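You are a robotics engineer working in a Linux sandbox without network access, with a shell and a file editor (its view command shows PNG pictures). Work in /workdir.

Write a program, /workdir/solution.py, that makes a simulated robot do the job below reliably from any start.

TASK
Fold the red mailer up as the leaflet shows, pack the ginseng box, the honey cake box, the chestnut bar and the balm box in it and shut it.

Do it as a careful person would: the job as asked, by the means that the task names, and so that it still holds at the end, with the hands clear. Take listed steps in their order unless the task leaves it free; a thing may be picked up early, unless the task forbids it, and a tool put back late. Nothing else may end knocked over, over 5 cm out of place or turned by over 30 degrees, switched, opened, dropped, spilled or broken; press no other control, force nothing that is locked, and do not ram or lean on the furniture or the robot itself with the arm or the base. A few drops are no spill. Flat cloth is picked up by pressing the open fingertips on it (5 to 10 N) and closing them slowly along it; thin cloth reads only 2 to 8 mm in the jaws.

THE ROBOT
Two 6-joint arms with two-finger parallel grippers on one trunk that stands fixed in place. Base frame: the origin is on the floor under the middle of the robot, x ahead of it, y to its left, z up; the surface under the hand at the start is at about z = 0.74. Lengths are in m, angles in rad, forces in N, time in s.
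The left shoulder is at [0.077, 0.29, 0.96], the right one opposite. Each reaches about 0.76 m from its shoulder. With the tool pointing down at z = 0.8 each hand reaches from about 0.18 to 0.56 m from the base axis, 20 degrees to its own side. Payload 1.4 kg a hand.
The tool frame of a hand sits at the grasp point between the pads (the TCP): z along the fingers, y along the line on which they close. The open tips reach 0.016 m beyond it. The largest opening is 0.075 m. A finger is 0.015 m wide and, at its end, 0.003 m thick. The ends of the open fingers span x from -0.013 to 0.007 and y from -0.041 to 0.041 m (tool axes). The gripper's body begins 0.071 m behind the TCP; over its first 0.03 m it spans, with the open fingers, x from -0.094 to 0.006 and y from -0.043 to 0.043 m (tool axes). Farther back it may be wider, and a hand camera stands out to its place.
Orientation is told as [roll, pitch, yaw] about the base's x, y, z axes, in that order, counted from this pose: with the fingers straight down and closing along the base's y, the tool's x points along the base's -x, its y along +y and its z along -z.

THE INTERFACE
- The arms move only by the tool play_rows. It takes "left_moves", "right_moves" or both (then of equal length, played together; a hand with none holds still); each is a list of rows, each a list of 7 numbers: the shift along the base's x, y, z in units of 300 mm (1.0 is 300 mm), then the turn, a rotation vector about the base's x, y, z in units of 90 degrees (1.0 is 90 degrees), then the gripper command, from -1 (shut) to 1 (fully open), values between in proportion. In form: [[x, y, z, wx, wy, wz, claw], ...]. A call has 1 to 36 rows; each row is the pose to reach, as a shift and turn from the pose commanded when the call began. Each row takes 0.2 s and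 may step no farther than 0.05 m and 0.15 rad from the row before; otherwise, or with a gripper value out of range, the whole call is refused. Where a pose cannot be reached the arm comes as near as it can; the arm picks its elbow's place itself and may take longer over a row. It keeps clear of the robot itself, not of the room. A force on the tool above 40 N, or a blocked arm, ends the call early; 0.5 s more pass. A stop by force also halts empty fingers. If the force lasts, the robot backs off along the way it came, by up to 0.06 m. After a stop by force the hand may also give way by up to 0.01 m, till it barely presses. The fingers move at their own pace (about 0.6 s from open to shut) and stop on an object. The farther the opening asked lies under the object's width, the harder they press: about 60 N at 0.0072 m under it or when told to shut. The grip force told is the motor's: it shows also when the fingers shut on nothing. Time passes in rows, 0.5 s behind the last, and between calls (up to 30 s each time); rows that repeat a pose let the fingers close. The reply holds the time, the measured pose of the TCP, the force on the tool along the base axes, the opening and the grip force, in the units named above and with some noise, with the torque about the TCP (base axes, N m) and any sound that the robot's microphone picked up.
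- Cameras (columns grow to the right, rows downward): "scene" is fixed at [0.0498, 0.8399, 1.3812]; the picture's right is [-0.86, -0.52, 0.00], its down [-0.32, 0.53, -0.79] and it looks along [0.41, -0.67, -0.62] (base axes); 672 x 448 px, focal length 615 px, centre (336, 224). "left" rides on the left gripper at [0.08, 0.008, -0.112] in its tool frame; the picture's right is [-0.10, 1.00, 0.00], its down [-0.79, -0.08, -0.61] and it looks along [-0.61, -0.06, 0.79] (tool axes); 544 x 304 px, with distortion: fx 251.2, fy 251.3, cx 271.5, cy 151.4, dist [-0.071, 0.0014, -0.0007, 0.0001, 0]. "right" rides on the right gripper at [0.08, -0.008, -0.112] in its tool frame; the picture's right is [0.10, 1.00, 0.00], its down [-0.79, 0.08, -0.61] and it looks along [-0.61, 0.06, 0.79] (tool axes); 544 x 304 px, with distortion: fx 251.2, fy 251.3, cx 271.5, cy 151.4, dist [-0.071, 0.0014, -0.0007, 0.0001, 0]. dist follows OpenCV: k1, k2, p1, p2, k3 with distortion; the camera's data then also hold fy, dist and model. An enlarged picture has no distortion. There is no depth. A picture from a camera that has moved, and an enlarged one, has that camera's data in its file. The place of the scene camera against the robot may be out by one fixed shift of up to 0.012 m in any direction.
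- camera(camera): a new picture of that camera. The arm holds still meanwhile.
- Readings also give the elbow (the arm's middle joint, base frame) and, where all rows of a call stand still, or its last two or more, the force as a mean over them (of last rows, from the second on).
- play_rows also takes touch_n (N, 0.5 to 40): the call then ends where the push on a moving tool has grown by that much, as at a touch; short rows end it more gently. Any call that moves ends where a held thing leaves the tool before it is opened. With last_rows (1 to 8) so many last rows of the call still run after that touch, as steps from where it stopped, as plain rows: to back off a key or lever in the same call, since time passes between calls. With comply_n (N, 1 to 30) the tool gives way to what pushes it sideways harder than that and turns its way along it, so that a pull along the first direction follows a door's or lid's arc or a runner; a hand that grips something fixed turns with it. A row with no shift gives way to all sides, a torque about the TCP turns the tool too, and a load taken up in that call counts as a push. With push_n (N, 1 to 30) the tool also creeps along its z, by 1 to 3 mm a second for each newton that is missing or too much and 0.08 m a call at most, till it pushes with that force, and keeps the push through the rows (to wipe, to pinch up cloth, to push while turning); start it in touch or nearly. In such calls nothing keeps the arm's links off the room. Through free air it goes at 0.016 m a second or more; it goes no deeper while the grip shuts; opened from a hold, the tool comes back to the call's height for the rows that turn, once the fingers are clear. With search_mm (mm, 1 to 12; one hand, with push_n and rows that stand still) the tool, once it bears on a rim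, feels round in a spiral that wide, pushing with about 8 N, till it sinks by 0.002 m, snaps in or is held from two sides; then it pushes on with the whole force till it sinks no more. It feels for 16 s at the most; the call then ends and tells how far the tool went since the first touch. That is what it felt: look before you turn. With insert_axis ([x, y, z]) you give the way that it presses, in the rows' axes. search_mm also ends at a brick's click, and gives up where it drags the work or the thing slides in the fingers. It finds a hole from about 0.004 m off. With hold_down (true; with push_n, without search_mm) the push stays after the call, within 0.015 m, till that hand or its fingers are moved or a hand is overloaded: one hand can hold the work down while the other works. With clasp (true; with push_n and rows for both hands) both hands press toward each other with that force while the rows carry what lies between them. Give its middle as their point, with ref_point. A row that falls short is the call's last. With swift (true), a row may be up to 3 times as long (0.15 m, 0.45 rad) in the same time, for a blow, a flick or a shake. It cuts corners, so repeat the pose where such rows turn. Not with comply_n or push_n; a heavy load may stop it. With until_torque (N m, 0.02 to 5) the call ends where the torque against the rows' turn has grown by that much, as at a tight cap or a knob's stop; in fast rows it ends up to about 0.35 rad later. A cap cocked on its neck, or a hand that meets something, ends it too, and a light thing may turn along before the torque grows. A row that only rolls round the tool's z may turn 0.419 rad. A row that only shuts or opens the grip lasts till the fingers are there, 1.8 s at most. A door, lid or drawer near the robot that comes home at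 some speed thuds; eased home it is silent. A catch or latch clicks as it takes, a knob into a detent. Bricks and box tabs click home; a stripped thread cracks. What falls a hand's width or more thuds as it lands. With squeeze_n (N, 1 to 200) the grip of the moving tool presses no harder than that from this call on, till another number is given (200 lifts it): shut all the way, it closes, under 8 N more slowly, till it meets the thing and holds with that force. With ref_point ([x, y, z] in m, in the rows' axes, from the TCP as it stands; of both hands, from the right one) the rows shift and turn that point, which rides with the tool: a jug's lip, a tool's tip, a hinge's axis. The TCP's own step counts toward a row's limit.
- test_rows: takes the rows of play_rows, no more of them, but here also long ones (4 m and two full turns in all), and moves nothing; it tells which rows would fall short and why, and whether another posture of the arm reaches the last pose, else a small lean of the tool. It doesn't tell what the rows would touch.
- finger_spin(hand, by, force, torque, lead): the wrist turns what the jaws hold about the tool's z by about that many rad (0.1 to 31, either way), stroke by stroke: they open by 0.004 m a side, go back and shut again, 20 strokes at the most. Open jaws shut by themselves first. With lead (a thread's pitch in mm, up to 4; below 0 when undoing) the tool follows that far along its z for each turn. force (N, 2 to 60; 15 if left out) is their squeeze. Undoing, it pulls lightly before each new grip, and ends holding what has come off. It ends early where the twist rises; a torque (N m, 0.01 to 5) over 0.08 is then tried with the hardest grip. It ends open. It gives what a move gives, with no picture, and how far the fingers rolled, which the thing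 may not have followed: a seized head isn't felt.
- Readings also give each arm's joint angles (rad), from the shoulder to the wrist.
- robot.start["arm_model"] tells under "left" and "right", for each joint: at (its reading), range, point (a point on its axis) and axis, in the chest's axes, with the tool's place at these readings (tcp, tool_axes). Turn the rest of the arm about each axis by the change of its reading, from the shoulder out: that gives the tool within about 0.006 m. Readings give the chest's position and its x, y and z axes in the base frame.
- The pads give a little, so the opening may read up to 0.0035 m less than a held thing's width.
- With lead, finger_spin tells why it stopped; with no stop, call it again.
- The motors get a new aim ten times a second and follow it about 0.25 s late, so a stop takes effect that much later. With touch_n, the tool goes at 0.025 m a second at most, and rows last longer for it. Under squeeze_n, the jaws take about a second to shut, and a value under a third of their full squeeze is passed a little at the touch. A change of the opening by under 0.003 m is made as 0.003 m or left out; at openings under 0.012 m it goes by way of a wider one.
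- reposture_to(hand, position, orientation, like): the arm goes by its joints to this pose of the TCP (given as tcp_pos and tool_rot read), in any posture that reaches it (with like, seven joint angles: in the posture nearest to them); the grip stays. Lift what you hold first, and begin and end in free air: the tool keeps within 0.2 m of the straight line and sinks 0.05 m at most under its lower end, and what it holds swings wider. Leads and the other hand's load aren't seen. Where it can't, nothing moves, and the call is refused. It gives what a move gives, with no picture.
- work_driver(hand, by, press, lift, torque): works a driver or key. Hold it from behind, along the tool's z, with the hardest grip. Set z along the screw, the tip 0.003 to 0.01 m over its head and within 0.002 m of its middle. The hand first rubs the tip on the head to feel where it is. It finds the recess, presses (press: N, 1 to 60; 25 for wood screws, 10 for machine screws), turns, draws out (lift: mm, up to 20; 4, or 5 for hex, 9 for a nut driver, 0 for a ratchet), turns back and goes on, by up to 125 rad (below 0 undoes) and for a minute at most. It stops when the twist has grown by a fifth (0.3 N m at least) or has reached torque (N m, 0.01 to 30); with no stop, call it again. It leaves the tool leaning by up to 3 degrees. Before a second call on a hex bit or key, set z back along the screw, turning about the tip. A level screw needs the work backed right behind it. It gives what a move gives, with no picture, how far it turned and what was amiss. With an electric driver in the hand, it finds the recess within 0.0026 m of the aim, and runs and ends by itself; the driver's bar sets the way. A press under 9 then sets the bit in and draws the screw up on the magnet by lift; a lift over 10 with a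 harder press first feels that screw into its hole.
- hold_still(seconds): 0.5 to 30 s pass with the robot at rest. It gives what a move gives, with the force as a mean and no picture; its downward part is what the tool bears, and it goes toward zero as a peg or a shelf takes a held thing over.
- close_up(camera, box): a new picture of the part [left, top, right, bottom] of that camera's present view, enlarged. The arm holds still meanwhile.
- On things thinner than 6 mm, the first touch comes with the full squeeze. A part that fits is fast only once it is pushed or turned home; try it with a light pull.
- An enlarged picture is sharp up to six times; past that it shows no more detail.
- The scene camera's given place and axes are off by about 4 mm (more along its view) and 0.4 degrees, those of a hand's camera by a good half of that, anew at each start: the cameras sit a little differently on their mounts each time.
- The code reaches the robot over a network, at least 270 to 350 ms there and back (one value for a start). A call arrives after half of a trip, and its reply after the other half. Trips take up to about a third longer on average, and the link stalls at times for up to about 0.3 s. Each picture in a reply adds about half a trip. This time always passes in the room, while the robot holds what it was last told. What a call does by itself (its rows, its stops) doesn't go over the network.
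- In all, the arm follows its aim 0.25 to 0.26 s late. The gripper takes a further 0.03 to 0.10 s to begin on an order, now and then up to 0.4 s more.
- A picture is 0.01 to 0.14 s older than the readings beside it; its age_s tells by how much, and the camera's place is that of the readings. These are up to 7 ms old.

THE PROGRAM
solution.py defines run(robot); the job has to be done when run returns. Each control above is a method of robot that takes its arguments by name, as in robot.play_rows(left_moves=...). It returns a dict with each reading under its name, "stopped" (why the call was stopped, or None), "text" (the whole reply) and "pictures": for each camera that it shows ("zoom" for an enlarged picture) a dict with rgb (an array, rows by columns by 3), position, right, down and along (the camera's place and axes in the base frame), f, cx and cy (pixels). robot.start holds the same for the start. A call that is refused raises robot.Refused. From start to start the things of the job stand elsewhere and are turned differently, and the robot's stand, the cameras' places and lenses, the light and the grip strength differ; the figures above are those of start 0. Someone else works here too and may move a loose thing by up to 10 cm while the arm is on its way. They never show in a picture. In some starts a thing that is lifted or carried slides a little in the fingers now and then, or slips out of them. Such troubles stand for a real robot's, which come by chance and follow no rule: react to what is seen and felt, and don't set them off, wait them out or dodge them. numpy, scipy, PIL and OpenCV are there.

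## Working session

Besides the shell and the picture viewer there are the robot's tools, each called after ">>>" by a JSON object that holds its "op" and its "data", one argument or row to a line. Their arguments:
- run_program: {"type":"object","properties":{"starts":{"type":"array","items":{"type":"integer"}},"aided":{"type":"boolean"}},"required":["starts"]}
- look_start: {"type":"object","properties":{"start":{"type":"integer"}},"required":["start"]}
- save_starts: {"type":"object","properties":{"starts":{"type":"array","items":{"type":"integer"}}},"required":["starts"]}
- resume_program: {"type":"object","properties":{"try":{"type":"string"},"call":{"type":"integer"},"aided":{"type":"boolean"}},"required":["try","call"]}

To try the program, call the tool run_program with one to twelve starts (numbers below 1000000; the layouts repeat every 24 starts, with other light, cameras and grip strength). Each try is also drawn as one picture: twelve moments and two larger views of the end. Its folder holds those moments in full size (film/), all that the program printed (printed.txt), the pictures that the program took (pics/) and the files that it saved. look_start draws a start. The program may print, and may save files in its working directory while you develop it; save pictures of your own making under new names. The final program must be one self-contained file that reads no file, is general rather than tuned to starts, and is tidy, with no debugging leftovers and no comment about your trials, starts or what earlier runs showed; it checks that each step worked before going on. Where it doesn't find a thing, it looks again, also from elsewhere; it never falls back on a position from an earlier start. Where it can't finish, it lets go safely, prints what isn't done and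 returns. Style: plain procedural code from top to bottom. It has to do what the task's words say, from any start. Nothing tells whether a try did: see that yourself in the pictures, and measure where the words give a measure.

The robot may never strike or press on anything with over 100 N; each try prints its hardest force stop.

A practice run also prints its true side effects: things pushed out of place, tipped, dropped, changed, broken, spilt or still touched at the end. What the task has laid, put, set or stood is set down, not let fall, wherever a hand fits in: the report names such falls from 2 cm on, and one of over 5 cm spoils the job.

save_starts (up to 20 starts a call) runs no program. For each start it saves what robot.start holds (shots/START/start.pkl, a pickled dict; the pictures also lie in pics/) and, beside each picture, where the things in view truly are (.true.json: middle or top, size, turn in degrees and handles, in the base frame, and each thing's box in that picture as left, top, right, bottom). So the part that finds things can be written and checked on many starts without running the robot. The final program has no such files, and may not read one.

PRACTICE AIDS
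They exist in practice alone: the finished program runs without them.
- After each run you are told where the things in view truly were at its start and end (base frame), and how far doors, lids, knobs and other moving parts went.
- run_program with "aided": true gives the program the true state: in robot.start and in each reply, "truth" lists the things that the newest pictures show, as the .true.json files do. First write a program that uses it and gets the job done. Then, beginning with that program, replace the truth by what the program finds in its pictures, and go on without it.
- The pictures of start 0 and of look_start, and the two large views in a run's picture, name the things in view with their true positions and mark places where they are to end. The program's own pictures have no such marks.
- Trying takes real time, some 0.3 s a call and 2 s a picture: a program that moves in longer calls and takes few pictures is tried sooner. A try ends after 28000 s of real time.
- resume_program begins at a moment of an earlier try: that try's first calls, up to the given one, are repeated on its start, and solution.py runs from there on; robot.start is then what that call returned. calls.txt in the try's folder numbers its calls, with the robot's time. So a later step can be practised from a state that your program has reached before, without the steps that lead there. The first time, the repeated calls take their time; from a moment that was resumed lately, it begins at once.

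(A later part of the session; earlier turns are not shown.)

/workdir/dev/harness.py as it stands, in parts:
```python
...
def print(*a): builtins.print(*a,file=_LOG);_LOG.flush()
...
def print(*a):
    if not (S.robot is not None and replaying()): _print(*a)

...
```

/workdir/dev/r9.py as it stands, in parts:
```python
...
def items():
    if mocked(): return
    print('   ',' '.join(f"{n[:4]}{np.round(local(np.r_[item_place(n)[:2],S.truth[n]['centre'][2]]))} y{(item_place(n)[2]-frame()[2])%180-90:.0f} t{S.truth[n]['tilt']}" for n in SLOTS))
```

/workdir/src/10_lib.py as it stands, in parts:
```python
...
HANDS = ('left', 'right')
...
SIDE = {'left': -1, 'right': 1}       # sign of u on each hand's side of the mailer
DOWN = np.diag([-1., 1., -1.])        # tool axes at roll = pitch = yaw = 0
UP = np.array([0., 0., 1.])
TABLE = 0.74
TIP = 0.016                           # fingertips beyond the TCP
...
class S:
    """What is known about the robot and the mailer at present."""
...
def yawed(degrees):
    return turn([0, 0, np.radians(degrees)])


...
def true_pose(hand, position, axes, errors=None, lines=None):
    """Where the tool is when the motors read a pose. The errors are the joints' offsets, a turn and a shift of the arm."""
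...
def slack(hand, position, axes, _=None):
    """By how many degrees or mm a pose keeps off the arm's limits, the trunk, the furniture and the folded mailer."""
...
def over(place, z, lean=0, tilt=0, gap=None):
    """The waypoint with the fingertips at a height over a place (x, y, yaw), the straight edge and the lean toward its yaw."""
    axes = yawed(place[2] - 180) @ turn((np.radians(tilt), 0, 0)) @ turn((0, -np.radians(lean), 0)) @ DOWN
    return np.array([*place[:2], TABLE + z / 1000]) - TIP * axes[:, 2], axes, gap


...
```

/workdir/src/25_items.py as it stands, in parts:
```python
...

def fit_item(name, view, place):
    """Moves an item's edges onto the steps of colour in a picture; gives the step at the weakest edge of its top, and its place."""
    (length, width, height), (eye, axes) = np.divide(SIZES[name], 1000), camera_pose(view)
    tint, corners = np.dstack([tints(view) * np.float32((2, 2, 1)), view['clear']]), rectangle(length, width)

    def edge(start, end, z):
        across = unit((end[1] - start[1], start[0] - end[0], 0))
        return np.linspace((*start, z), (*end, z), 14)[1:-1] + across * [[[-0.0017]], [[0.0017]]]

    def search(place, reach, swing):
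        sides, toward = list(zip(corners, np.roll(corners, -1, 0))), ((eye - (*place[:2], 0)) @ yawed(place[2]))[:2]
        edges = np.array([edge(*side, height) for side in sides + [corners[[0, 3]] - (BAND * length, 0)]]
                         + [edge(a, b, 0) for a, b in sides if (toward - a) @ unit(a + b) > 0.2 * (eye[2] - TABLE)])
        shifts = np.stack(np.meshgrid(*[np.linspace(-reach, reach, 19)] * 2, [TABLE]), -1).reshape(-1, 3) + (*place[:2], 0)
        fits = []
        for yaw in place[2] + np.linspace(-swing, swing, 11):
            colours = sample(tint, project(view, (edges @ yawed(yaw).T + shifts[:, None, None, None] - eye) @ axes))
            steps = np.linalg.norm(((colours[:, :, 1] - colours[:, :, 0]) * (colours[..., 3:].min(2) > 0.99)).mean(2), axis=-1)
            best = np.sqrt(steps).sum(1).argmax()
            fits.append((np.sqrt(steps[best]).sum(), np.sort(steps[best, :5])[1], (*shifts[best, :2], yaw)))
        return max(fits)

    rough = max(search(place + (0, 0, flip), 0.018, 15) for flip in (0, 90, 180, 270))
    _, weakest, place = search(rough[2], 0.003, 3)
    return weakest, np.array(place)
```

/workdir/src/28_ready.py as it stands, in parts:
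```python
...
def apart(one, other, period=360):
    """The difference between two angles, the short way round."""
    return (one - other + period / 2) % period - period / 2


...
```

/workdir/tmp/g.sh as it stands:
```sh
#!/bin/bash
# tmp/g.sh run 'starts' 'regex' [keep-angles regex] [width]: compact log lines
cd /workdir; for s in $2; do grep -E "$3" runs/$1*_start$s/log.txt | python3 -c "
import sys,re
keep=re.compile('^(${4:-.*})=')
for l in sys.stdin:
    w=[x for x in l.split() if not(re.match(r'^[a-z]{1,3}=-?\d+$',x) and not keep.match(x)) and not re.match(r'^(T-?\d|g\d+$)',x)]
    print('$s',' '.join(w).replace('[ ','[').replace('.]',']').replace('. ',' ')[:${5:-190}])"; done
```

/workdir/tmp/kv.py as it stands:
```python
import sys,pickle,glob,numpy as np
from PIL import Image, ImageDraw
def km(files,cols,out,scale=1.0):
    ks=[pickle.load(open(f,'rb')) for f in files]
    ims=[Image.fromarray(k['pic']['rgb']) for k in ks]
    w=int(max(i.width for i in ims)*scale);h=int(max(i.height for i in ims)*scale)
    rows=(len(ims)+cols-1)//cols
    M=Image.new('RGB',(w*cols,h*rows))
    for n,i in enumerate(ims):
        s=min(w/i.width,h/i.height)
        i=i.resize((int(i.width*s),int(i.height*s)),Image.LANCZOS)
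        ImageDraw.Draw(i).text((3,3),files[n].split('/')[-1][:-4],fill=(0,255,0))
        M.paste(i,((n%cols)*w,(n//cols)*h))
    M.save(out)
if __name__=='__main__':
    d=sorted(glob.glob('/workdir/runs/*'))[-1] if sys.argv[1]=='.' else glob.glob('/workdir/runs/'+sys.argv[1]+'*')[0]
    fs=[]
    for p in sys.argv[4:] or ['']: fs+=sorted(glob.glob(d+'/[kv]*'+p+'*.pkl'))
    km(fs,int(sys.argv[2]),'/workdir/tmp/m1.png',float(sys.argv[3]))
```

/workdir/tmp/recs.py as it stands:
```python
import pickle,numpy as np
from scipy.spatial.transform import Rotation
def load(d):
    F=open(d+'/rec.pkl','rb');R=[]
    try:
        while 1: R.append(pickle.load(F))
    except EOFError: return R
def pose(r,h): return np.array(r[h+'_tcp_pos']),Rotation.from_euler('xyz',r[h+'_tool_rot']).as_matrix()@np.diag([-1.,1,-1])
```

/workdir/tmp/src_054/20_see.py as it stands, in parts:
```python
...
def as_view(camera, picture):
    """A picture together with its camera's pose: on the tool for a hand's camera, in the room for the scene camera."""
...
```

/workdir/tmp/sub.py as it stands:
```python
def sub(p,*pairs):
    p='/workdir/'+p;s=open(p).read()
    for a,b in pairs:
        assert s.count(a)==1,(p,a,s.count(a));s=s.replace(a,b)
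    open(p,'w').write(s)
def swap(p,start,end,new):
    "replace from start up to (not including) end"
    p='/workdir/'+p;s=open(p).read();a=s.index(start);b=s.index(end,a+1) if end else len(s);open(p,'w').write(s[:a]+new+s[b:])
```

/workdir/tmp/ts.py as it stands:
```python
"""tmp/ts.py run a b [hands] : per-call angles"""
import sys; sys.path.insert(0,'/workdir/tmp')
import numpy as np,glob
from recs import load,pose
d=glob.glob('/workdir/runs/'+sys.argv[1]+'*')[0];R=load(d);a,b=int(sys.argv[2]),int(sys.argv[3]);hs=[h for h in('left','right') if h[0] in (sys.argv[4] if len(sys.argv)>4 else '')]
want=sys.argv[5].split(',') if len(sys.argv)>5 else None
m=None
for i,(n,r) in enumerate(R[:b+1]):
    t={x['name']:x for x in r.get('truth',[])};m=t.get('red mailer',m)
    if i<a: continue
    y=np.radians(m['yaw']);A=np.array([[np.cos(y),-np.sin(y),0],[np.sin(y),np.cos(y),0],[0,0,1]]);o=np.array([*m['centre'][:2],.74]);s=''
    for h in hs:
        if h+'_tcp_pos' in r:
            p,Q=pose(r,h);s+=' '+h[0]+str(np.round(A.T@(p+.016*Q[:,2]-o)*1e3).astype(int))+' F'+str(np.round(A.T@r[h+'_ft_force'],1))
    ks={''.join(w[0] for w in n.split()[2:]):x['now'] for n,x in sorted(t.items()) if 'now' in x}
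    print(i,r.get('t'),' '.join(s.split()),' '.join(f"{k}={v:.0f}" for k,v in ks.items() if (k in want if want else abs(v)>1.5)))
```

```bash
cd /workdir && python3 - <<'E'
import sys; sys.path.insert(0,'tmp')
import glob
from kv import km
fs=sorted(glob.glob('runs/055_start21/v14[345]*.pkl'))+sorted(glob.glob('runs/055_start4/v13[89]*.pkl')+glob.glob('runs/055_start4/v140*.pkl'))
print(fs);km(fs,3,'tmp/m1.png',0.75)
E
```

```text
['runs/055_start21/v143_scene.pkl', 'runs/055_start21/v144_left.pkl', 'runs/055_start21/v145_right.pkl', 'runs/055_start4/v138_scene.pkl', 'runs/055_start4/v139_left.pkl', 'runs/055_start4/v140_right.pkl']
```

View /workdir/tmp/m1.png

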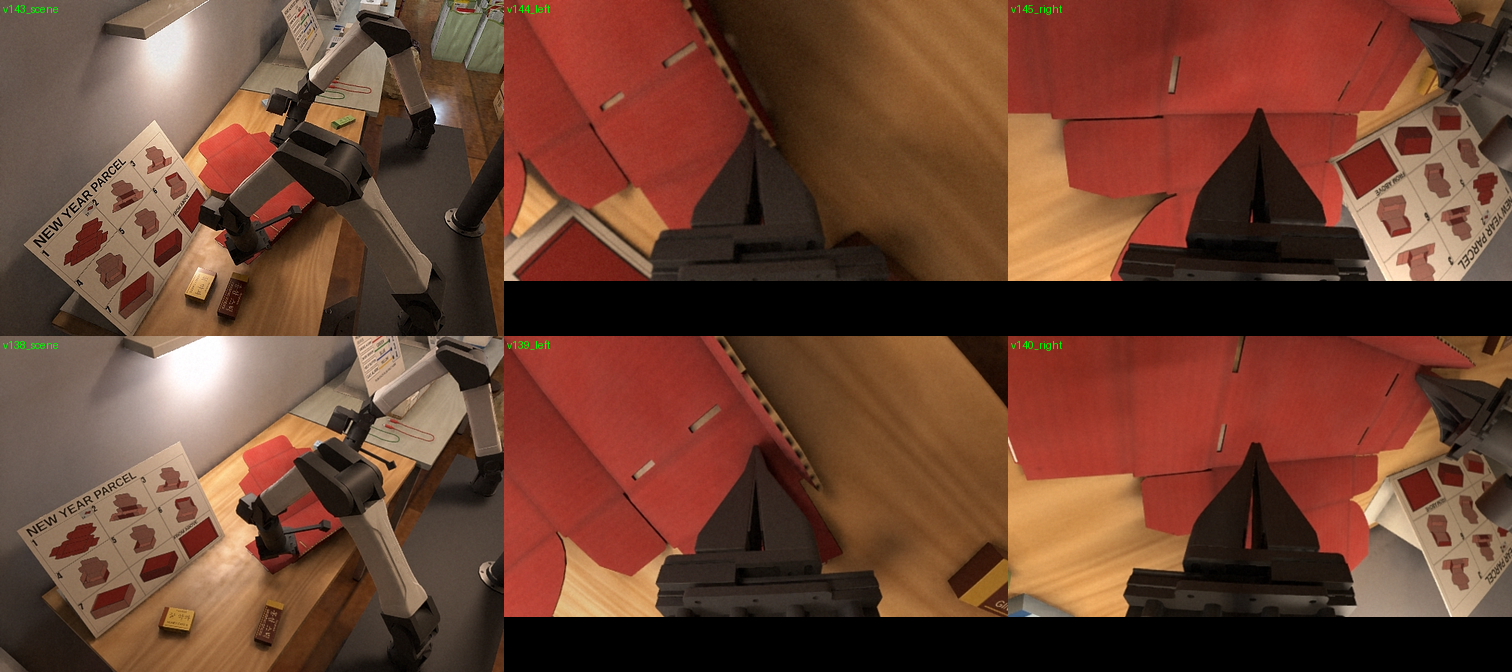

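```bash
cd /workdir && python3 tmp/ts.py 055_start4 106 131 lr bw,fw | cut -c1-120; python3 tmp/ts.py 055_start9 96 106 lr bw,fw | cut -c1-120; sed -n '109,119p' runs/055_start4/calls.txt | cut -c1-150
```

```text
106 233.8 l[-47 -57 130] F[0.9 1.6 0.5] r[39 83 56] F[ 0.1 -0.3 -1.2] bw=49 fw=12
107 236.3 l[-51 -68 60] F[-1.1 -0.2 0.9] r[ 34 141 56] F[0. 0.3 0. ] bw=30 fw=78
108 237.3 l[-50 -68 57] F[-1.4 -0.7 0.8] r[ 32 140 56] F[0.9 0.5 0.3] bw=30 fw=79
109 239.3 l[-49 -67 41] F[-0.2 -1. 0.6] r[ 34 139 56] F[-0.4 -0.8 1.1] bw=30 fw=85
110 242.8 l[-49 -67 41] F[ 0.1 -0.1 0.9] r[153 51 92] F[ 0.1 0.6 -1. ] fw=85
111 244.5 l[-49 -67 41] F[ 0. -0.2 1.3] r[89 22 26] F[-0.2 -0. 0.4] bw=30 fw=85
112 245.7 l[-49 -67 41] F[0.4 0.2 0.3] r[90 20 18] F[-0.3 0. -0.5] bw=30 fw=85
113 247.2 l[-48 -68 42] F[0.3 0.1 0.4] r[92 20 16] F[-0.1 -0.6 0.3] bw=30 fw=84
114 248.8 l[-48 -67 42] F[ 1.2 -0.3 0.4] r[98 22 8] F[-0.6 -0.4 12.1] bw=30 fw=83
115 250.0 l[-48 -67 41] F[ 1.1 -0.1 0. ] r[98 21 6] F[ 1. -0.7 20.9] bw=30 fw=84
116 251.1 l[-45 -87 40] F[0.6 0. 0. ] r[94 10 10] F[-1.1 -0.3 2.2] bw=33 fw=63
117 252.8 l[-44 -86 40] F[-1. 0.2 -0.8] r[99 12 5] F[-1.4 -1.2 17.7] bw=34 fw=65
118 254.0 l[-31 -73 42] F[-1.8 -4.3 -0.6] r[99 12 5] F[-0.7 -1.6 16.5] bw=34 fw=76
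119 255.6 l[-29 -67 46] F[-0.6 -1.9 -1.6] r[99 12 5] F[-0.9 -0.1 16.9] bw=34 fw=75
120 256.8 l[-30 -54 47] F[ 0.7 -3.8 1.9] r[99 12 5] F[-1. -1.4 15.6] bw=34 fw=75
121 257.9 l[-31 -45 46] F[ 0.8 -3.5 0.9] r[99 12 5] F[-1.2 -0.7 16. ] bw=34 fw=84
122 258.9 l[-34 -40 44] F[ 3.1 -1.2 4.1] r[99 12 5] F[-1.5 -1.3 17. ] bw=34 fw=88
123 260.0 l[-35 -36 42] F[ 0.2 -4. 1.9] r[98 11 5] F[-1.2 -0.9 17. ] bw=34 fw=94
124 261.1 l[-35 -33 39] F[-0.5 -4.9 3.2] r[98 11 5] F[-1. -1.1 18.5] bw=34 fw=97
125 262.1 l[-35 -28 37] F[ 0.2 -4.6 3.4] r[98 11 5] F[-0.7 -1.6 18.7] bw=34 fw=104
126 263.2 l[-35 -25 37] F[-0.3 -4.8 2.6] r[98 11 5] F[-0.7 -0.5 18.2] bw=34 fw=108
127 264.4 l[-34 -23 34] F[-1.1 -3.4 2.7] r[98 11 5] F[-0. 0.5 18.1] bw=34 fw=112
128 265.7 l[-33 -22 31] F[-0.2 -3.4 4.7] r[98 11 5] F[-0.8 0.5 17.9] bw=34 fw=116
129 267.0 l[-32 -21 27] F[-1.7 -2.1 5. ] r[98 11 5] F[-0.4 -0.4 17.3] bw=34 fw=120
130 287.8 l[-32 -21 27] F[-0.7 -3.1 5.3] r[98 11 5] F[-0.9 -0.5 17.6] bw=34 fw=121
131 289.2 l[-31 -31 38] F[-0.1 -2.2 -1.9] r[98 12 5] F[-1.2 -1. 16.6] bw=34 fw=102
96 215.7 l[-30 -62 143] F[0.5 1.1 0.6] r[37 79 48] F[ 1.1 -0.7 -0.1] bw=49 fw=12
97 218.0 l[-33 -69 66] F[-0.4 0.2 1.1] r[ 36 115 48] F[ 0.7 0.8 -0.4] bw=37 fw=78
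98 219.0 l[-31 -70 63] F[-1.9 -0.5 1.5] r[ 30 115 48] F[-0.3 1. 0.1] bw=37 fw=80
99 221.0 l[-31 -69 47] F[0.2 0.4 0.4] r[ 32 115 48] F[-0.2 -0. 0. ] bw=32 fw=85
100 224.4 l[-31 -68 47] F[-0.7 -0.1 1.5] r[152 50 85] F[-0.1 -1.1 0.6] fw=85
101 226.1 l[-31 -68 47] F[-0.3 -0.6 0.9] r[91 22 14] F[-0.7 0.3 -0.4] bw=32 fw=85
102 227.7 l[-30 -68 47] F[ 1. -0.1 0.8] r[94 20 7] F[ 0.4 0.7 -1. ] bw=32 fw=84
103 229.3 l[-30 -68 47] F[ 0.2 -0.8 0. ] r[99 20 1] F[ 0.5 -0.1 13. ] bw=32 fw=84
104 230.6 l[-30 -68 47] F[ 1.3 -0.7 -0.7] r[100 20 -1] F[-1.1 -1.6 16.2] bw=32 fw=84
105 231.8 l[-19 -65 48] F[-2.8 -3.3 -0.5] r[101 20 -3] F[-1.4 -1.2 13.9] bw=33 fw=84
106 233.4 l[-16 -58 50] F[-2.1 -2.6 -1.3] r[101 20 -3] F[-1. -1.1 14.8] bw=33 fw=84
109 239.3 s play_rows
110 242.8 s play_rows
111 244.5 s play_rows
112 245.7 s play_rows
113 247.2 s play_rows
114 248.8 s play_rows
115 250.0 s play_rows
116 251.1 s play_rows
117 252.8 s play_rows
118 254.0 s play_rows
119 255.6 s play_rows
```

```bash
cd /workdir && for a in "2 293 299" "11 290 296" "22 342 348" "22 303 309" "11 250 256"; do set -- $a; echo $1; python3 tmp/ts.py 055_start$1 $2 $3 x bw,l,rlw,llw,row,low | cut -c1-100; done
```

```text
2
293 689.0  low=36 row=36
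294 None  low=36 row=36
295 None  low=36 row=36
296 None  low=36 row=36
297 693.3  llw=0 low=36 row=36
298 694.6  llw=0 low=36 row=36
299 696.0  bw=73 llw=0 row=36
11
290 653.8  bw=88 low=90 rlw=1 row=35
291 655.9  bw=88 low=90 rlw=1
292 659.4  low=90 rlw=4 row=35
293 661.0  bw=90 low=90 rlw=1
294 662.7  bw=90 low=90 rlw=1 row=35
295 664.7  low=90 row=35
296 667.4  low=90 rlw=1 row=82
22
342 772.1  bw=88 low=90 rlw=9
343 774.0  bw=88 low=90 rlw=9
344 777.6  low=90 rlw=12
345 779.3  low=90 rlw=11
346 781.0  bw=89 low=90 rlw=11
347 782.9  low=90 row=36
348 785.5  low=90 rlw=32 row=67
22
303 701.5  bw=73 low=36 row=36
304 703.7  llw=1 row=36
305 707.2  llw=4 low=36 row=36
306 708.9  llw=2 row=36
307 710.5  bw=85 llw=2 row=36
308 712.4  low=36 row=36
309 715.1  llw=2 low=81 row=36
11
250 581.4  llw=-6 low=37 row=35
251 583.3  llw=-6 l=-0 row=35
252 586.8  llw=-1 low=37 row=35
253 588.5  llw=-6 row=35
254 590.3  bw=87 llw=-6 row=35
255 592.4  low=37 row=35
256 595.1  llw=-6 low=83 row=35
```

```bash
cd /workdir && tmp/g.sh 055 22 'sight|plan|gripped|carried|floor|items|!!|look' 'l|bw' 200 | tail -27; grep -o 'rlw=[-0-9]*' runs/055_start2/log.txt | tr '\n' ' '
```

```text
22 plan inside honey cake box 0.75
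22 items hone[-13 3 12] y-2 t0 gins[-366 -63 9] y66 t0 balm[547 50 9] y64 t0 ches[480 -150 8] y50 t0
22 look 0.10 #398 t880 err [-0.1 -1.6 0.6] back=87/89 lid=3/-1
22 sight #400 gins 0.66 0.82 at [296 353 250.2] err [-0.7 2.7 0.6] z9 tilt0
22 gripped #404 l[-367 -66 6] lag[-0 0 1] F[-0 -0.3 0.1] o41.6 l=-1 |M[-2 0 1] -1
22 carried #406 l[-68 2 38] lag[-1 0 0] F[1 0.1 -0.3] o41.6 bw=89 l=-1 |M[-2 0 1] -1
22 floor #407 l[-71 1 13] lag[0 0 0] F[0.9 0.3 0.7] o41.6 bw=89 l=-1 |M[-2 0 1] -1
22 plan inside ginseng box 1.92
22 items hone[-8 4 12] y-1 t0 gins[-66 3 12] y-1 t0 balm[546 50 9] y64 t0 ches[479 -150 8] y50 t0
22 look 0.11 #417 t924 err [-0.1 -2.1 0.5] back=87/89 lid=4/-1
22 sight #419 balm 0.82 0.47 at [468 -552.3 247.8] err [-2 4.7 0.2] z9 tilt0
22 gripped #423 r[546 55 8] lag[-1 -0 1] F[0.6 -0.4 -0.5] o35.7 l=-1 |M[-2 0 1] -1
22 carried #425 r[40 6 39] lag[-0 -4 -1] F[0.1 -0 1.3] o35.7 bw=89 l=-1 |M[-27 20 1] 9
22 floor #426 r[40 5 37] lag[0 0 0] F[-0.3 -1.2 0.9] o35.7 bw=89 l=-1 |M[-26 20 1] 9
22 plan inside balm box 0.97
22 items hone[-33 19 12] y7 t0 gins[-90 12 12] y8 t0 balm[34 3 37] y-1 t40 ches[479 -149 8] y50 t0
22 look 0.15 #436 t969 err [-0.3 -4.1 -0.2] back=86/89 lid=3/-2
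22 sight #438 ches 0.87 0.54 at [261.7 -500.7 234.6] err [1.5 4.1 1 ] z8 tilt0
22 gripped #443 r[477 -237 8] lag[0 -1 1] F[0.7 -0 -0.2] o33.6 bw=89 l=-2 |M[-4 1 1] 0
22 carried #445 r[76 11 52] lag[-1 -9 -14] F[-1.2 -4.3 18.6] o33.9 bw=89 l=-2 |M[-30 5 1] 6
22 floor #446 r[77 13 54] lag[0 0 0] F[1.1 -0.6 0.9] o33.6 bw=89 l=-2 |M[-30 5 1] 6
22 plan inside chestnut bar 0.12
22 items hone[-36 9 12] y3 t0 gins[-93 5 12] y4 t0 balm[35 -8 12] y6 t0 ches[62 3 20] y4 t90
22 sight #455 ches 0.00 0.02 at [267 -483 522.6] err [-259.2 -380.2 -33 ] z20 tilt90
22 sight #458 ches 0.00 0.03 at [272 -482 337.2] err [-254.1 -380.6 -38.4] z20 tilt90
22 sight #460 ches 0.00 0.03 at [268.7 -480.3 522.6] err [-256.9 -378.1 -33 ] z20 tilt90
22 Stopped: the chestnut bar was not found Not done: packing the items, folding the wings and the tuck flap, shutting the lid
rlw=1 rlw=1 rlw=2 
```

```bash
cd /workdir && tmp/g.sh 055 '0 7' '.' 'xx' 210 | cut -c1-210; tmp/g.sh 055 '18 22 17' 'sight|plan' xx 130 | head -36
```

```text
0 tie [2.9 -1.5 0.6] [0 0.4 0.1 0.8 2.3 -2.4] [-0.2 0.1 0.2 -0.2 1.9 -0.4]
0 layout 0 table [184 748 -494 650] easel [512 178] gins[14 4] hone[-4 8] ches[-0 2] balm[2 -1]
0 sight #34 gins 0.28 0.53 at [357.3 314.7 160.2] err [-0.9 0.8 -0.4] z9 tilt0
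0 sight #36 ches 0.81 0.36 at [311.7 -318.7 8.4] err [-0.5 1.3 -0.2] z8 tilt0
0 plan chestnut bar [312 -319 188] [344 -370 188] 14 0
0 gripped #40 r[-219 -165 4] lag[-1 -1 -0] F[-0 0.2 0.3] |M[0 0 1] 0
0 sight #45 ches 0.45 0.02 at [332 -304.3 264 ] err [103.9 68.8 72.4] z8 tilt0
0 !! right hand OOR row 4 (row 4: the arm would meet the robot's body; short by 0.018 m and 0.122 rad)
0 Stopped: the way of a hand was blocked Not done: laying the blank straight, raising the front and back walls, folding the ears in, folding and locking the side walls, packing the items, folding the wings and 
7 tie [-2 -6.3 0.4] [-0.2 0.2 0.4 2 1.3 2 ] [-0.4 0.2 -0.1 -4.5 2.8 -2.7]
7 layout 7 table [224 788 -450 694] easel [596 226] gins[-4 19] hone[-2 -3] ches[-2 -2] balm[0 -2]
7 sight #34 ches 0.55 0.50 at [477.3 -210 42.6] err [1.5 0.7 0.2] z8 tilt0
7 plan chestnut bar [477 -210 223] [452 -358 223] 14 0
7 gripped #38 r[224 193 5] lag[0 -1 -0] F[-0.4 0.9 0 ] o33.7 |M[0 0 1] 0
7 sight #45 ches 0.72 0.31 at [450.3 -359 222 ] err [3.5 1.3 -0.4] z8 tilt0
7 sight #47 balm 0.84 0.54 at [654.3 -203.3 273 ] err [3.2 2.3 0.6] z9 tilt0
7 plan balm box [654 -203 248] [632 -262 188] 38 -12
7 sight #54 balm 0.01 0.02 at [664.3 -187.7 267.6] err [-24.4 -52.4 5.2] z9 tilt0
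7 sight #56 balm 0.79 0.30 at [718.3 -224 260.4] err [4.5 5.9 -2 ] z9 tilt0
7 sight #58 balm 0.84 0.56 at [718.3 -219.3 262.2] err [-0.1 5.3 -0.2] z9 tilt0
7 plan balm box [718 -219 237] [644 -250 162] 38 -12
7 !! right hand OOR row 2 (row 2: the arm is stretched; short by 0.026 m and 0.052 rad)
7 Stopped: the way of a hand was blocked Not done: laying the blank straight, raising the front and back walls, folding the ears in, folding and locking the side walls, packing the items, folding the wings and 
7 !! right hand OOR row 1 (row 1: the arm is stretched; short by 0.009 m and 0.0 rad)
7 !! right hand OOR row 1 (row 1: the arm can't take that pose from this posture; short by 0.012 m and 0.052 rad)
7 !! right hand OOR row 1 (row 1: the arm can't take that pose from this posture; short by 0.015 m and 0.0 rad)
18 sight #36 ches 0.84 0.29 at [559 -377.3 306.6] err [5 3 0.8] z8 tilt0
18 plan chestnut bar [559 -377 487] [560 -382 532] 14 0
18 sight #47 ches 0.79 0.22 at [559.7 -381.3 171 ] err [4.2 -0.6 0.2] z8 tilt0
18 sight #49 ches 0.79 0.15 at [559.7 -380.3 170.4] err [4 0.4 -0.4] z8 tilt0
18 sight #51 ches 0.72 0.19 at [557.3 -381.7 171 ] err [1.9 -1.3 0.2] z8 tilt0
18 sight #67 ches 0.27 0.25 at [562 -381.7 351 ] err [6.5 -0.5 0.2] z8 tilt0
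18 sight #69 gins 0.52 0.42 at [324.3 302.3 347.4] err [1.3 -1.2 0.6] z9 tilt0
18 plan ginseng box [324 302 527] [344 326 527] 14 0
18 sight #80 gins 0.57 0.44 at [344.3 324.3 347.4] err [1.4 -1.3 0.6] z9 tilt0
18 sight #82 hone 0.27 0.23 at [441 142.3 0.6] err [0.7 -2.9 1.8] z9 tilt0
18 sight #84 hone 0.27 0.24 at [442.3 142 0 ] err [-0.6 -2.6 1.2] z9 tilt0
18 plan honey cake box [442 142 180] [440 386 165] 14 0
18 sight #95 hone 0.80 0.45 at [439.3 386.3 345 ] err [2.3 -3.5 0.2] z9 tilt0
18 plan slide [-160 40 0] [100 -20 0] 25.0 4
18 plan slide [-120 -100 0] [80 140 0] 25.0 1
22 sight #34 ches 0.83 0.50 at [255 -500.3 189.6] err [1.1 1.7 -0.4] z8 tilt0
22 plan chestnut bar [255 -500 190] [260 -502 235] -14 0
22 sight #45 ches 0.86 0.55 at [261.7 -501.3 234.6] err [1.6 1 0.6] z8 tilt0
22 sight #47 gins 0.66 0.78 at [293 122.7 249.6] err [-0.1 0.5 -0.4] z9 tilt0
22 plan ginseng box [293 123 250] [296 350 250] 14 0
22 sight #58 gins 0.64 0.93 at [296.3 353 250.2] err [2.6 -0.1 0.2] z9 tilt0
22 sight #60 hone 0.17 0.38 at [410.7 71.3 196.2] err [-0.3 1.9 1.2] z9 tilt0
22 plan honey cake box [411 71 196] [428 290 181] 14 0
22 sight #71 hone 0.78 0.31 at [425.3 292.7 181.2] err [0 3.1 0.2] z9 tilt0
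22 plan slide [-220 20 0] [40 60 0] 25.0 4
22 plan slide [-220 -40 0] [40 100 0] 25.0 3
22 plan slide [-220 -40 0] [20 0 0] 25.0 2
22 plan slide [-220 -40 0] [20 -20 0] 25.0 2
22 plan slide [-160 -40 0] [60 120 0] 25.0 1
22 sight #381 hone 0.78 0.32 at [425.3 294.3 183 ] err [-3 3.5 2.4] z9 tilt0
22 plan inside honey cake box 0.75
22 sight #400 gins 0.66 0.82 at [296 353 250.2] err [-0.7 2.7 0.6] z9 tilt0
22 plan inside ginseng box 1.92
22 sight #419 balm 0.82 0.47 at [468 -552.3 247.8] err [-2 4.7 0.2] z9 tilt0
22 plan inside balm box 0.97
22 sight #438 ches 0.87 0.54 at [261.7 -500.7 234.6] err [1.5 4.1 1 ] z8 tilt0Exception ignored on flushing sys.stdout:
BrokenPipeError: [Errno 32] Broken pipe
```

```bash
cd /workdir && python3 - <<'E'
import sys; sys.path.insert(0,'tmp')
from recs import *
np.set_printoptions(precision=3,suppress=True)
R=load('runs/055_start0')
for i in range(36,48):
    n,r=R[i]
    if 'right_tcp_pos' in r:
        p,Q=pose(r,'right');print(i,n,p,'z',Q[:,2],'x',Q[:,0],np.degrees(r['right_joint angles']).round())
    t={x['name']:x for x in r.get('truth',[])}
    if 'chestnut bar' in t: print('    ches',t['chestnut bar']['centre'],t['chestnut bar']['yaw'])
print(R[46][1]['text'][:600])
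E
cat dev/coll.py | head -30; cat dev/kin.py | head -40
```

```text
    ches [0.307, -0.317, 0.748] 8.0
37 play_rows [ 0.303 -0.32   0.792] z [ 0.224  0.007 -0.975] x [-0.966 -0.134 -0.223] [ -3.   9.   0. 142.  16.  89. -11.]
    ches [0.265, -0.361, 0.748] 11.0
38 play_rows [ 0.303 -0.318  0.756] z [ 0.224  0.006 -0.974] x [-0.965 -0.139 -0.223] [ -3.  17.   0. 144.   6.  89. -11.]
    ches [0.238, -0.389, 0.748] 11.0
39 play_rows [ 0.304 -0.317  0.76 ] z [ 0.226  0.006 -0.974] x [-0.964 -0.139 -0.225] [ -3.  16.   0. 144.   7.  89. -11.]
    ches [0.238, -0.389, 0.748] 11.0
40 play_rows [ 0.304 -0.317  0.761] z [ 0.227  0.011 -0.974] x [-0.964 -0.139 -0.226] [ -3.  16.   0. 144.   7.  89. -11.]
    ches [0.238, -0.389, 0.748] 11.0
41 play_rows [ 0.305 -0.317  0.762] z [ 0.23   0.016 -0.973] x [-0.964 -0.135 -0.23 ] [ -3.  16.   0. 144.   7.  88. -11.]
    ches [0.238, -0.389, 0.748] 11.0
42 play_rows [ 0.304 -0.317  0.786] z [ 0.228  0.016 -0.974] x [-0.964 -0.136 -0.228] [ -3.  10.   0. 143.  14.  88. -11.]
    ches [0.238, -0.389, 0.748] 11.0
43 play_rows [ 0.305 -0.316  0.832] z [ 0.227  0.017 -0.974] x [-0.964 -0.139 -0.227] [ -3.   2.   0. 138.  27.  88. -11.]
    ches [0.238, -0.389, 0.748] 11.0
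44 play_rows [ 0.274 -0.324  0.896] z [-0.012 -0.018 -1.   ] x [-0.99  -0.14   0.014] [ -3.   1.   0. 123.  56.  91. -11.]
    ches [0.238, -0.389, 0.748] 11.0
    ches [0.238, -0.389, 0.748] 11.0
46 play_rows [ 0.231 -0.33   0.871] z [ 0.332  0.031 -0.943] x [-0.934 -0.126 -0.333] [-11. -28.   0. 150.  39.  85. -17.]
    ches [0.238, -0.389, 0.748] 11.0
47 play_rows [ 0.231 -0.33   0.871] z [ 0.33   0.03  -0.943] x [-0.935 -0.126 -0.332] [-11. -28.   0. 150.  39.  85. -17.]
    ches [0.238, -0.389, 0.748] 11.0
t: 91.7
left_tcp_pos: [0.3444, 0.338, 0.8891]
left_tool_rot: [-0.03, -0.044, -0.567]
left_ft_force: [0.0, -0.1, 0.6]
left_torque: [0.01, 0.01, 0.01]
left_opening: 0.075
left_finger_force: 0.1
left_joint angles: [-0.07, 0.23, 0.0, 1.927, 0.965, 1.52, -0.637]
left_elbow: [0.14, 0.3059, 1.217]
right_tcp_pos: [0.2306, -0.3302, 0.8712]
right_tool_rot: [-0.014, -0.34, 0.134]
right_ft_force: [1.1, 0.9, 0.5]
right_torque: [0.0, -0.01, -0.05]
right_opening: 0.075
right_finger_force: 0.1
right_joint angles: [-0.188, -0.487, 0.0, 2.623, 0.679, 1.477, -0.305]
right_elbow: [-0.042, -0.2801, 1.1932]
right h
def segd(a,b,c,d):
    u,v,w=b-a,d-c,a-c;A,B,C,D,E=u@u,u@v,v@v,u@w,v@w
    s=np.clip((B*E-C*D)/max(A*C-B*B,1e-12),0,1);t=np.clip((B*s+E)/max(C,1e-12),0,1);s=np.clip((B*t-D)/max(A,1e-12),0,1)
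    return np.linalg.norm(w+s*u-t*v)
def caps(h,p,R):
    q,(B,E,P5,W),_=ik(h,p,R);x,y,z=R.T
    return [(B,E),(E,P5),(P5,W),(W,W+0.05*z),(p-0.1*z-0.07*x,p-0.1*z-0.01*x),(p-0.118*z+0.04*x,p-0.118*z+0.08*x),(p-0.06*z-0.02*x,p+0.005*z)]
LIM=np.array([[-2.58,3.01],[-1.535,2.059],[0.035,3.054],[-1.535,1.535],[0.035,3.106],[-2.059,2.059]])
def ik(h,p,R):
    """joint angles, joint points, spare reach"""
    s=1. if h=='left' else -1.
    W=np.asarray(p)-0.1663*R[:,2]-0.0439*R[:,0]
    B=np.array([0.06,0.3*s,0.96]);d=W-B
    az=np.arctan2(d[1],d[0]);e=np.array([np.cos(az),np.sin(az),0]);n=np.array([-e[1],e[0],0])
    z=R[:,2];a5=np.arctan2(z@e,z[2])
    if a5<-np.pi/2+0.6: a5+=2*np.pi
    d5=np.sin(a5)*e+np.cos(a5)*np.array([0,0,1.])
    side=np.arcsin(np.clip(z@n,-1,1))
    P5=W-0.074*d5;r=(P5-B)@e-0.02;zz=P5[2]-B[2];L=np.hypot(r,zz)
    l1,l2=0.264,0.2522
    b=np.arccos(np.clip((L*L-l1*l1-l2*l2)/(2*l1*l2),-1,1))
    q2=np.arctan2(r,zz)-np.arctan2(l2*np.sin(b),l1+l2*np.cos(b))
    q4=b+0.2404;q5=a5-q2-q4
    a6=np.cross(d5,n);y0=np.cross(a6,z)
    roll=np.arctan2(-R[:,0]@y0,-R[:,0]@a6)
    q=np.array([-s*az,q2,q4,q5,np.pi/2+s*side,s*roll])
    E=B+e*(0.02+l1*np.sin(q2))+np.array([0,0,l1*np.cos(q2)])
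    return q,(B+0.02*e,E,P5,W),l1+l2-L
def margin(h,p,R):
    q,_,sp=ik(h,p,R)
    return min((q-LIM[:,0]).min(),(LIM[:,1]-q).min(),sp*10)
```

```bash
cd /workdir && cat > tmp/cov.py <<'E'
import glob,pickle
exec(''.join(open(f).read() for f in sorted(glob.glob('src/*.py'))))
L=pickle.load(open('dev/layouts.pkl','rb'))
rs=[]
for i,l in (L.items() if isinstance(L,dict) else enumerate(L)):
    for n,p in l['items'].items(): rs.append((np.hypot(p[0]-.06,abs(p[1])-.3),i,n[:4],p.round(2)))
rs.sort(key=lambda r:-r[0]);print(*[(round(r[0],3),*r[1:]) for r in rs[:8]],sep='\n')
S.table=(.2,1.2,-1,1);S.easel=(2,2)
for name,opts in(('old',((0,-25,25),(-14,0,14,28,38),(0,-12,12))),('new',((0,-25,25,-40,40),(-14,0,14,28,38,46),(0,-12,12,-20,20)))):
  print(name)
  for r in(.54,.58,.62,.66,.70):
    out=[]
    for yaw in(180,210,240,255,270):
        best=max(min(slack('right',*over((.06+r,-.3,yaw+f+t),z,le,ti)) for z in(0,50)) for f in(0,180) for t in opts[0] for le in opts[1] for ti in opts[2])
        out.append(round(best))
    print(r,out)
E
python3 tmp/cov.py
```

```text
(np.float64(0.606), 6, 'balm', array([  0.65,  -0.44, 120.  ]))
(np.float64(0.601), 7, 'balm', array([  0.65,  -0.2 , -88.  ]))
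(np.float64(0.599), 5, 'ches', array([ 6.40e-01, -1.40e-01,  1.73e+02]))
(np.float64(0.596), 21, 'balm', array([  0.61,  -0.53, -45.  ]))
(np.float64(0.584), 1, 'balm', array([   0.64,   -0.3 , -138.  ]))
(np.float64(0.576), 17, 'balm', array([  0.63,  -0.21, -19.  ]))
(np.float64(0.569), 6, 'hone', array([  0.62,   0.18, 103.  ]))
(np.float64(0.559), 16, 'balm', array([ 0.62, -0.33, -4.  ]))
old
0.54 [83, 84, 82, 66, 51]
0.58 [78, 77, 76, 63, 40]
0.62 [40, 39, 37, 23, 0]
0.66 [0, -1, -3, -16, -39]
0.7 [-40, -41, -43, -56, -78]
new
0.54 [83, 84, 83, 83, 67]
0.58 [84, 84, 84, 80, 67]
0.62 [78, 78, 78, 78, 65]
0.66 [40, 40, 39, 38, 25]
0.7 [0, 0, -1, -2, -15]
```

```bash
cd /workdir && sed -i "s/(0,-12,12,-20,20)/(0,-12,12)/; s/('old',((0,-25,25),(-14,0,14,28,38),(0,-12,12)))/('notilt',((0,-25,25,-40,40),(-14,0,14,28,38,46),(0,)))/" tmp/cov.py && python3 tmp/cov.py | tail -12; ls runs/050*/ | head -50; cat dev/part.py
```

```text
notilt
0.54 [82, 81, 83, 83, 67]
0.58 [84, 80, 82, 73, 42]
0.62 [63, 63, 53, 34, 3]
0.66 [23, 23, 14, -6, -36]
0.7 [-17, -17, -26, -45, -75]
new
0.54 [83, 84, 83, 83, 67]
0.58 [84, 82, 82, 80, 67]
0.62 [68, 68, 69, 61, 41]
0.66 [28, 29, 29, 21, 2]
0.7 [-12, -11, -10, -18, -38]
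calls.txt
film
film.png
k065_packed.pkl
k075_above.pkl
k076_in.pkl
k077_shut.pkl
log.txt
pics
printed.txt
rec.idx
rec.pkl
solution.py
v265_scene.pkl
v266_left.pkl
v267_right.pkl
v269_scene.pkl
v270_left.pkl
v271_right.pkl
v273_left.pkl
v280_left.pkl
v288_left.pkl
v295_left.pkl
v302_left.pkl
v305_right.pkl
v312_right.pkl
v320_right.pkl
v327_right.pkl
v334_right.pkl
v336_scene.pkl
v337_left.pkl
v338_right.pkl
v354_scene.pkl
v355_left.pkl
v356_right.pkl
v374_scene.pkl
v375_left.pkl
v376_right.pkl
v388_scene.pkl
v389_left.pkl
v390_right.pkl
"""margins of single steps at chosen places: part(layout, place, folds, fn)"""
import sys;sys.argv=sys.argv[:1]
src=open('/workdir/dev/mock.py').read();M={'__name__':'m'};exec(src,M);G,S,L,Mock=M['G'],M['S'],M['L'],M['Mock']
import numpy as np
G['dbg']=lambda *a:None
def part(i,place,fn,folds=None,places=None):
    lay=L[i];S.table,S.easel,S.items,S.pressing=lay['table'],lay['easel'],{},{};R=Mock(*place);G['start'](R);G['set_frame'](*place)
    S.folds=dict(folds or dict(front=82,back=82,lid=0));S.places={k:place for k in('ears','sides','lid','walls','prising')};S.places.update(places or {})
    fn();w=R.w
    print(i,np.round(np.multiply(place,(1e3,1e3,1))),' '.join(f'{k}={v:.0f}{"("+n+")" if n else ""}' for k,(v,n) in w.items()))
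```

```bash
cd /workdir && python3 - <<'E'
import sys; sys.path.insert(0,'tmp')
import glob,pickle
from kv import km
fs=sorted(glob.glob('runs/050*/v2[789]*.pkl')+glob.glob('runs/050*/v3[012]*.pkl'))[2:]
for f in fs:
    d=pickle.load(open(f,'rb'));print(f[-14:],d.get('gap'),list(d)[:12] if f==fs[0] else '')
km(fs[:9],3,'tmp/m1.png',0.75)
E
```

```text
/v273_left.pkl {'left': 74.89999999999999, 'right': 33.5} ['tag', 'view', 'pic', 'errors', 'frame', 'folds', 'truth', 'place', 'gap']
/v280_left.pkl {'left': 49.7, 'right': 33.5} 
/v288_left.pkl {'left': 74.89999999999999, 'right': 33.5} 
/v295_left.pkl {'left': 41.8, 'right': 33.5} 
/v302_left.pkl {'left': 46.800000000000004, 'right': 33.5} 
v305_right.pkl {'left': 46.800000000000004, 'right': 74.89999999999999} 
v312_right.pkl {'left': 46.800000000000004, 'right': 35.6} 
v320_right.pkl {'left': 46.800000000000004, 'right': 74.89999999999999} 
v327_right.pkl {'left': 46.800000000000004, 'right': 19.400000000000002} 
```

View /workdir/tmp/m1.png

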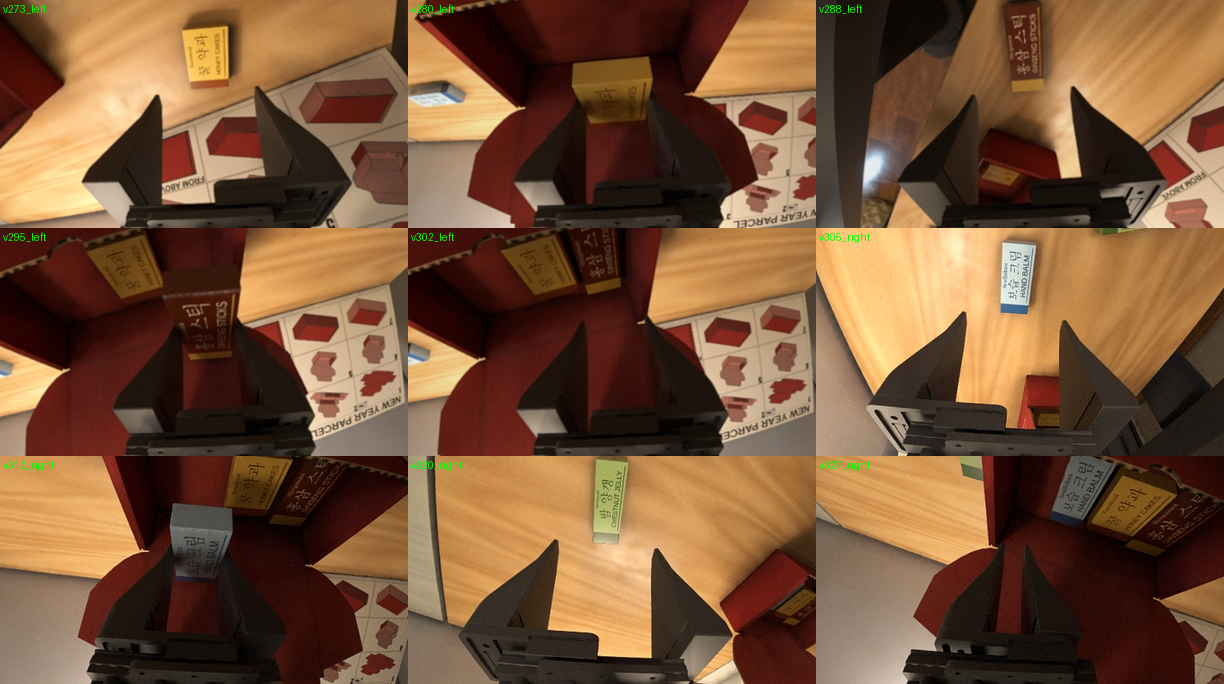

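```bash
cd /workdir && cat tmp/d0.py | head -30; python3 - <<'E'
import sys; sys.path.insert(0,'tmp')
from sub import *
sub('src/25_items.py',
('def fit_item(name, view, place):','def fit_item(name, view, place, lift=0):'),
("""    tint, corners = np.dstack""","""    eye = eye - UP * lift / 1000
    tint, corners = np.dstack"""))
E
cat > tmp/h1.py <<'E'
import glob,pickle,time
exec(''.join(open(f).read() for f in sorted(glob.glob('src/*.py'))))
for f,name in(('v280_left','honey cake box'),('v295_left','ginseng box'),('v312_right','balm box')):
    d=pickle.load(open(glob.glob('runs/050*/'+f+'.pkl')[0],'rb'));S.errors=d['errors'];S.gap=d['gap'];h=d['view']['camera']
    for k in HANDS: S.pos[k],S.rot[k]=np.array([.3,-SIDE[k]*.9,1.]),DOWN
    S.read[h]=d['view']['read'];S.pos[h],S.rot[h]=true_pose(h,*S.read[h])
    v=as_view(h,d['pic']);t=d['truth'][name];tp=S.pos[h]+TIP*S.rot[h][:,2];yaw=np.degrees(np.arctan2(S.rot[h][1,1],S.rot[h][0,1]))+90
    for off in(0,.012,-.012,.03,-.03):
        t0=time.time();st,p=fit_item(name,v,np.array([*(tp+yawed(yaw)[:,0]*off)[:2],yaw]),(tp[2]-TABLE)*1e3-6)
        print(name,off,round(st,2),((p[:2]-tp[:2])@yawed(yaw)[:2,:2]*1e3).round(1),round(apart(p[2],yaw,180)),'truth',((t['centre'][:2]-tp[:2])@yawed(yaw)[:2,:2]*1e3).round(1),round(time.time()-t0,1))
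E
python3 tmp/h1.py
```

```text
exec(open('/workdir/tmp/v0.py').read())
STARTS=[24,25,26,28,30,31,34,39,42,44,45,46]

def load(s,pat='v0*'):
    d=f'/workdir/runs/054_start{s}';c=pickle.load(open(d+'/cal.pkl','rb'));S.errors=c['errors'];set_frame(*c['frame']);V=[]
    for f in sorted(glob.glob(d+'/'+pat+'.pkl')):
        k=pickle.load(open(f,'rb'));v=k['view'];S.pos,S.rot,S.gap=k['pos'],k['rot'],k['gap']
        v['clear'],red=clear_of_arms(v),redness(v['rgb']);v['red']=np.maximum(red,red*v['clear']);v['n']=int(k['tag']);v['gap']=k['gap'];V.append(v)
    def tc(x,y,yaw): return np.r_[c['Tc']+yawed(c['T'][2])[:2,:2]@((x,y)-c['Tc'])+c['T'][:2],yaw+c['T'][2]]
    T={n:tc(*t['centre'][:2],t.get('yaw',0)) for n,t in c['truth'].items() if 'centre' in t}
    if 'mailer leaflet' not in T:
        t=truth(s-24).get('mailer leaflet') or truth(s-24,'left').get('mailer leaflet');T['mailer leaflet']=tc(*t['centre'][:2],t['yaw']) if t else np.array([.6,.35,-90])
    return V,T
def top(m): return np.ascontiguousarray(m[::-1,::-1])
honey cake box 0 0.17 [-1.2 -2.9] -1 truth [-2.3 -3.4] 0.8
honey cake box 0.012 0.18 [-1.3 -3.2] 0 truth [-2.3 -3.4] 0.8
honey cake box -0.012 0.17 [-1.6 -3.2] 0 truth [-2.3 -3.4] 0.8
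honey cake box 0.03 0.17 [ 32.1 -18.9] -87 truth [-2.3 -3.4] 0.8
honey cake box -0.03 0.13 [-8.5  4.9] 14 truth [-2.3 -3.4] 0.8
ginseng box 0 0.18 [-1.5  2.1] -15 truth [ 1.6 -2.5] 0.9
ginseng box 0.012 0.31 [0.1 9.7] -13 truth [ 1.6 -2.5] 0.9
ginseng box -0.012 0.31 [0.2 9.7] -14 truth [ 1.6 -2.5] 0.9
ginseng box 0.03 0.32 [29.1 16.8] 3 truth [ 1.6 -2.5] 0.9
ginseng box -0.03 0.17 [-22.8   5.7] -15 truth [ 1.6 -2.5] 0.9
balm box 0 0.26 [17.9  2.5] -3 truth [ 2.5 -4.7] 0.9
balm box 0.012 0.21 [18.3  3.1] -5 truth [ 2.5 -4.7] 0.9
balm box -0.012 0.28 [-0.5  1.3] 1 truth [ 2.5 -4.7] 0.8
balm box 0.03 0.26 [41.9 -6. ] 88 truth [ 2.5 -4.7] 0.9
balm box -0.03 0.16 [-8.  10.8] 18 truth [ 2.5 -4.7] 0.8
```

```bash
cd /workdir && tmp/g.sh 055 '18' '^(recal|held|lifted|down|10|85|pinched)' 'bw|fw' 150;  tmp/g.sh 055 '2 9 11 13 17 22' '^(lifted|down|10 )' 'bw|fw' 120
```

```text
18 recal #128 t235 err [1.1 0.9 0.7]
18 held #137 l[-52 -132 -2] lag[0 0 -5] F[0.1 -1.1 12 ] r[29 103 -0] lag[32 -21 -26] F[-2.6 2.9 16.8] |M[-2 0 2] 0
18 lifted #139 l[-39 -81 74] lag[-0 -1 2] F[-0.8 -0.6 0.9] |M[-2 0 2] 0
18 down #140 l[-49 -147 13] lag[-1 0 1] F[0.2 0.2 -0.7] |M[-2 0 2] 0
18 10 #145 l[-44 -84 53] lag[-1 3 3] F[0.2 0.4 -0.9] o75.0 |M[-2 0 2] 0
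18 85 #146 l[-50 84 188] lag[-0 0 1] F[-0.8 -3 -0.3] o75.0 r[27 100 -2] lag[34 -18 -24] F[-0.8 3.2 23.1] |M[-2 0 2] 0
18 pinched #149 l[-48 -51 130] lag[-1 2 2] F[1.7 0.1 -0.1] |M[-2 0 2] 0
18 held #164 l[-50 -132 -2] lag[0 -0 -6] F[1.3 -0.6 12.7] r[30 107 -1] lag[34 -15 -27] F[-1.6 2.3 20.4] |M[-3 1 2] -0
18 lifted #166 l[-50 -103 95] lag[11 30 -7] F[-2.5 -9.3 1.7] bw=27 fw=6 |M[-3 8 33] -0 tilt27
18 down #167 l[-50 -147 15] lag[-0 0 -1] F[0.8 1.1 -1 ] bw=5 |M[-4 1 7] -0 tilt5
18 10 #174 l[-44 -82 51] lag[-1 1 4] F[-0 -0.7 -1.4] o75.0 bw=14 |M[-3 3 18] -0 tilt14
18 85 #175 l[-50 80 188] lag[-0 4 2] F[-0.4 -1.8 -0.4] o75.0 r[29 105 -2] lag[35 -13 -27] F[-2 1.7 22.6] bw=82 fw=4 |M[-3 57 67] -0 tilt82
18 pinched #178 l[-47 -41 135] lag[-3 -8 -2] F[1.6 2.3 1.7] o2.4 bw=48 fw=14 |M[-2 23 51] -0 tilt48
2 lifted #94 l[-51 -111 82] lag[12 31 -7] F[-2 -7.7 0.8] bw=22 fw=6 |M[-5 3 28] -1 tilt23
2 down #95 l[-51 -147 16] lag[1 -0 -1] F[0.4 0.6 -0.5] bw=4 |M[-5 -2 6] -1 tilt4
2 10 #100 l[-46 -83 52] lag[1 3 4] F[0.1 -1.7 -0.8] o74.8 bw=14 fw=1 |M[-5 0 18] -1 tilt14
9 lifted #85 l[-53 -112 79] lag[13 33 -5] F[-0.7 -7.7 1.3] bw=22 fw=6 |M[-3 4 27] 0 tilt22
9 down #86 l[-50 -147 12] lag[0 0 2] F[-0.1 0.7 -0.8] bw=3 |M[-3 -1 5] 0 tilt3
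9 10 #91 l[-45 -85 51] lag[0 6 5] F[0 -1.8 -1 ] o74.9 bw=12 fw=1 |M[-3 1 16] 0 tilt12
11 lifted #93 l[-50 -111 81] lag[10 32 -4] F[-0.2 -7.8 1 ] bw=21 fw=6 |M[-4 6 27] -1 tilt22
11 down #94 l[-51 -146 16] lag[0 -1 -0] F[1.3 0.2 -1.1] bw=4 |M[-4 1 6] -1 tilt4
11 10 #99 l[-45 -84 54] lag[1 4 3] F[-0.4 -0.5 -1.8] o74.7 bw=13 fw=1 |M[-5 3 17] -1 tilt13
13 lifted #71 l[-49 -112 80] lag[9 32 -4] F[-1.5 -7.8 2.8] bw=22 fw=6 |M[-2 5 27] -1 tilt22
13 down #72 l[-50 -146 13] lag[-0 -1 1] F[-1.6 -0.2 0.3] bw=4 |M[-3 1 6] -1 tilt4
13 10 #77 l[-47 -85 52] lag[2 5 4] F[-0.3 -0.9 -0.9] o74.9 bw=13 fw=1 |M[-3 2 16] -1 tilt13
17 lifted #112 l[-40 -80 76] lag[-1 2 1] F[-0.8 -1.2 -0.9] bw=1 |M[-4 -0 3] -1 tilt1
17 down #113 l[-50 -146 16] lag[-1 -1 1] F[0.6 1.5 -0.5] bw=1 |M[-4 -0 3] -1 tilt1
17 10 #118 l[-47 -88 52] lag[3 10 7] F[0.4 -3.3 -1.5] o75.0 bw=10 fw=1 |M[-4 1 13] -1 tilt10
22 lifted #145 l[-49 -112 78] lag[10 29 -4] F[-1.6 -7.8 0.5] bw=21 fw=6 |M[-4 3 26] -1 tilt22
22 down #146 l[-51 -146 12] lag[0 -1 2] F[1.1 1.2 -0.4] bw=3 |M[-3 -1 5] -1 tilt3
22 10 #151 l[-46 -86 50] lag[0 4 4] F[-0.1 -1 -1.3] o74.9 bw=12 fw=1 |M[-4 0 16] -1 tilt12
```

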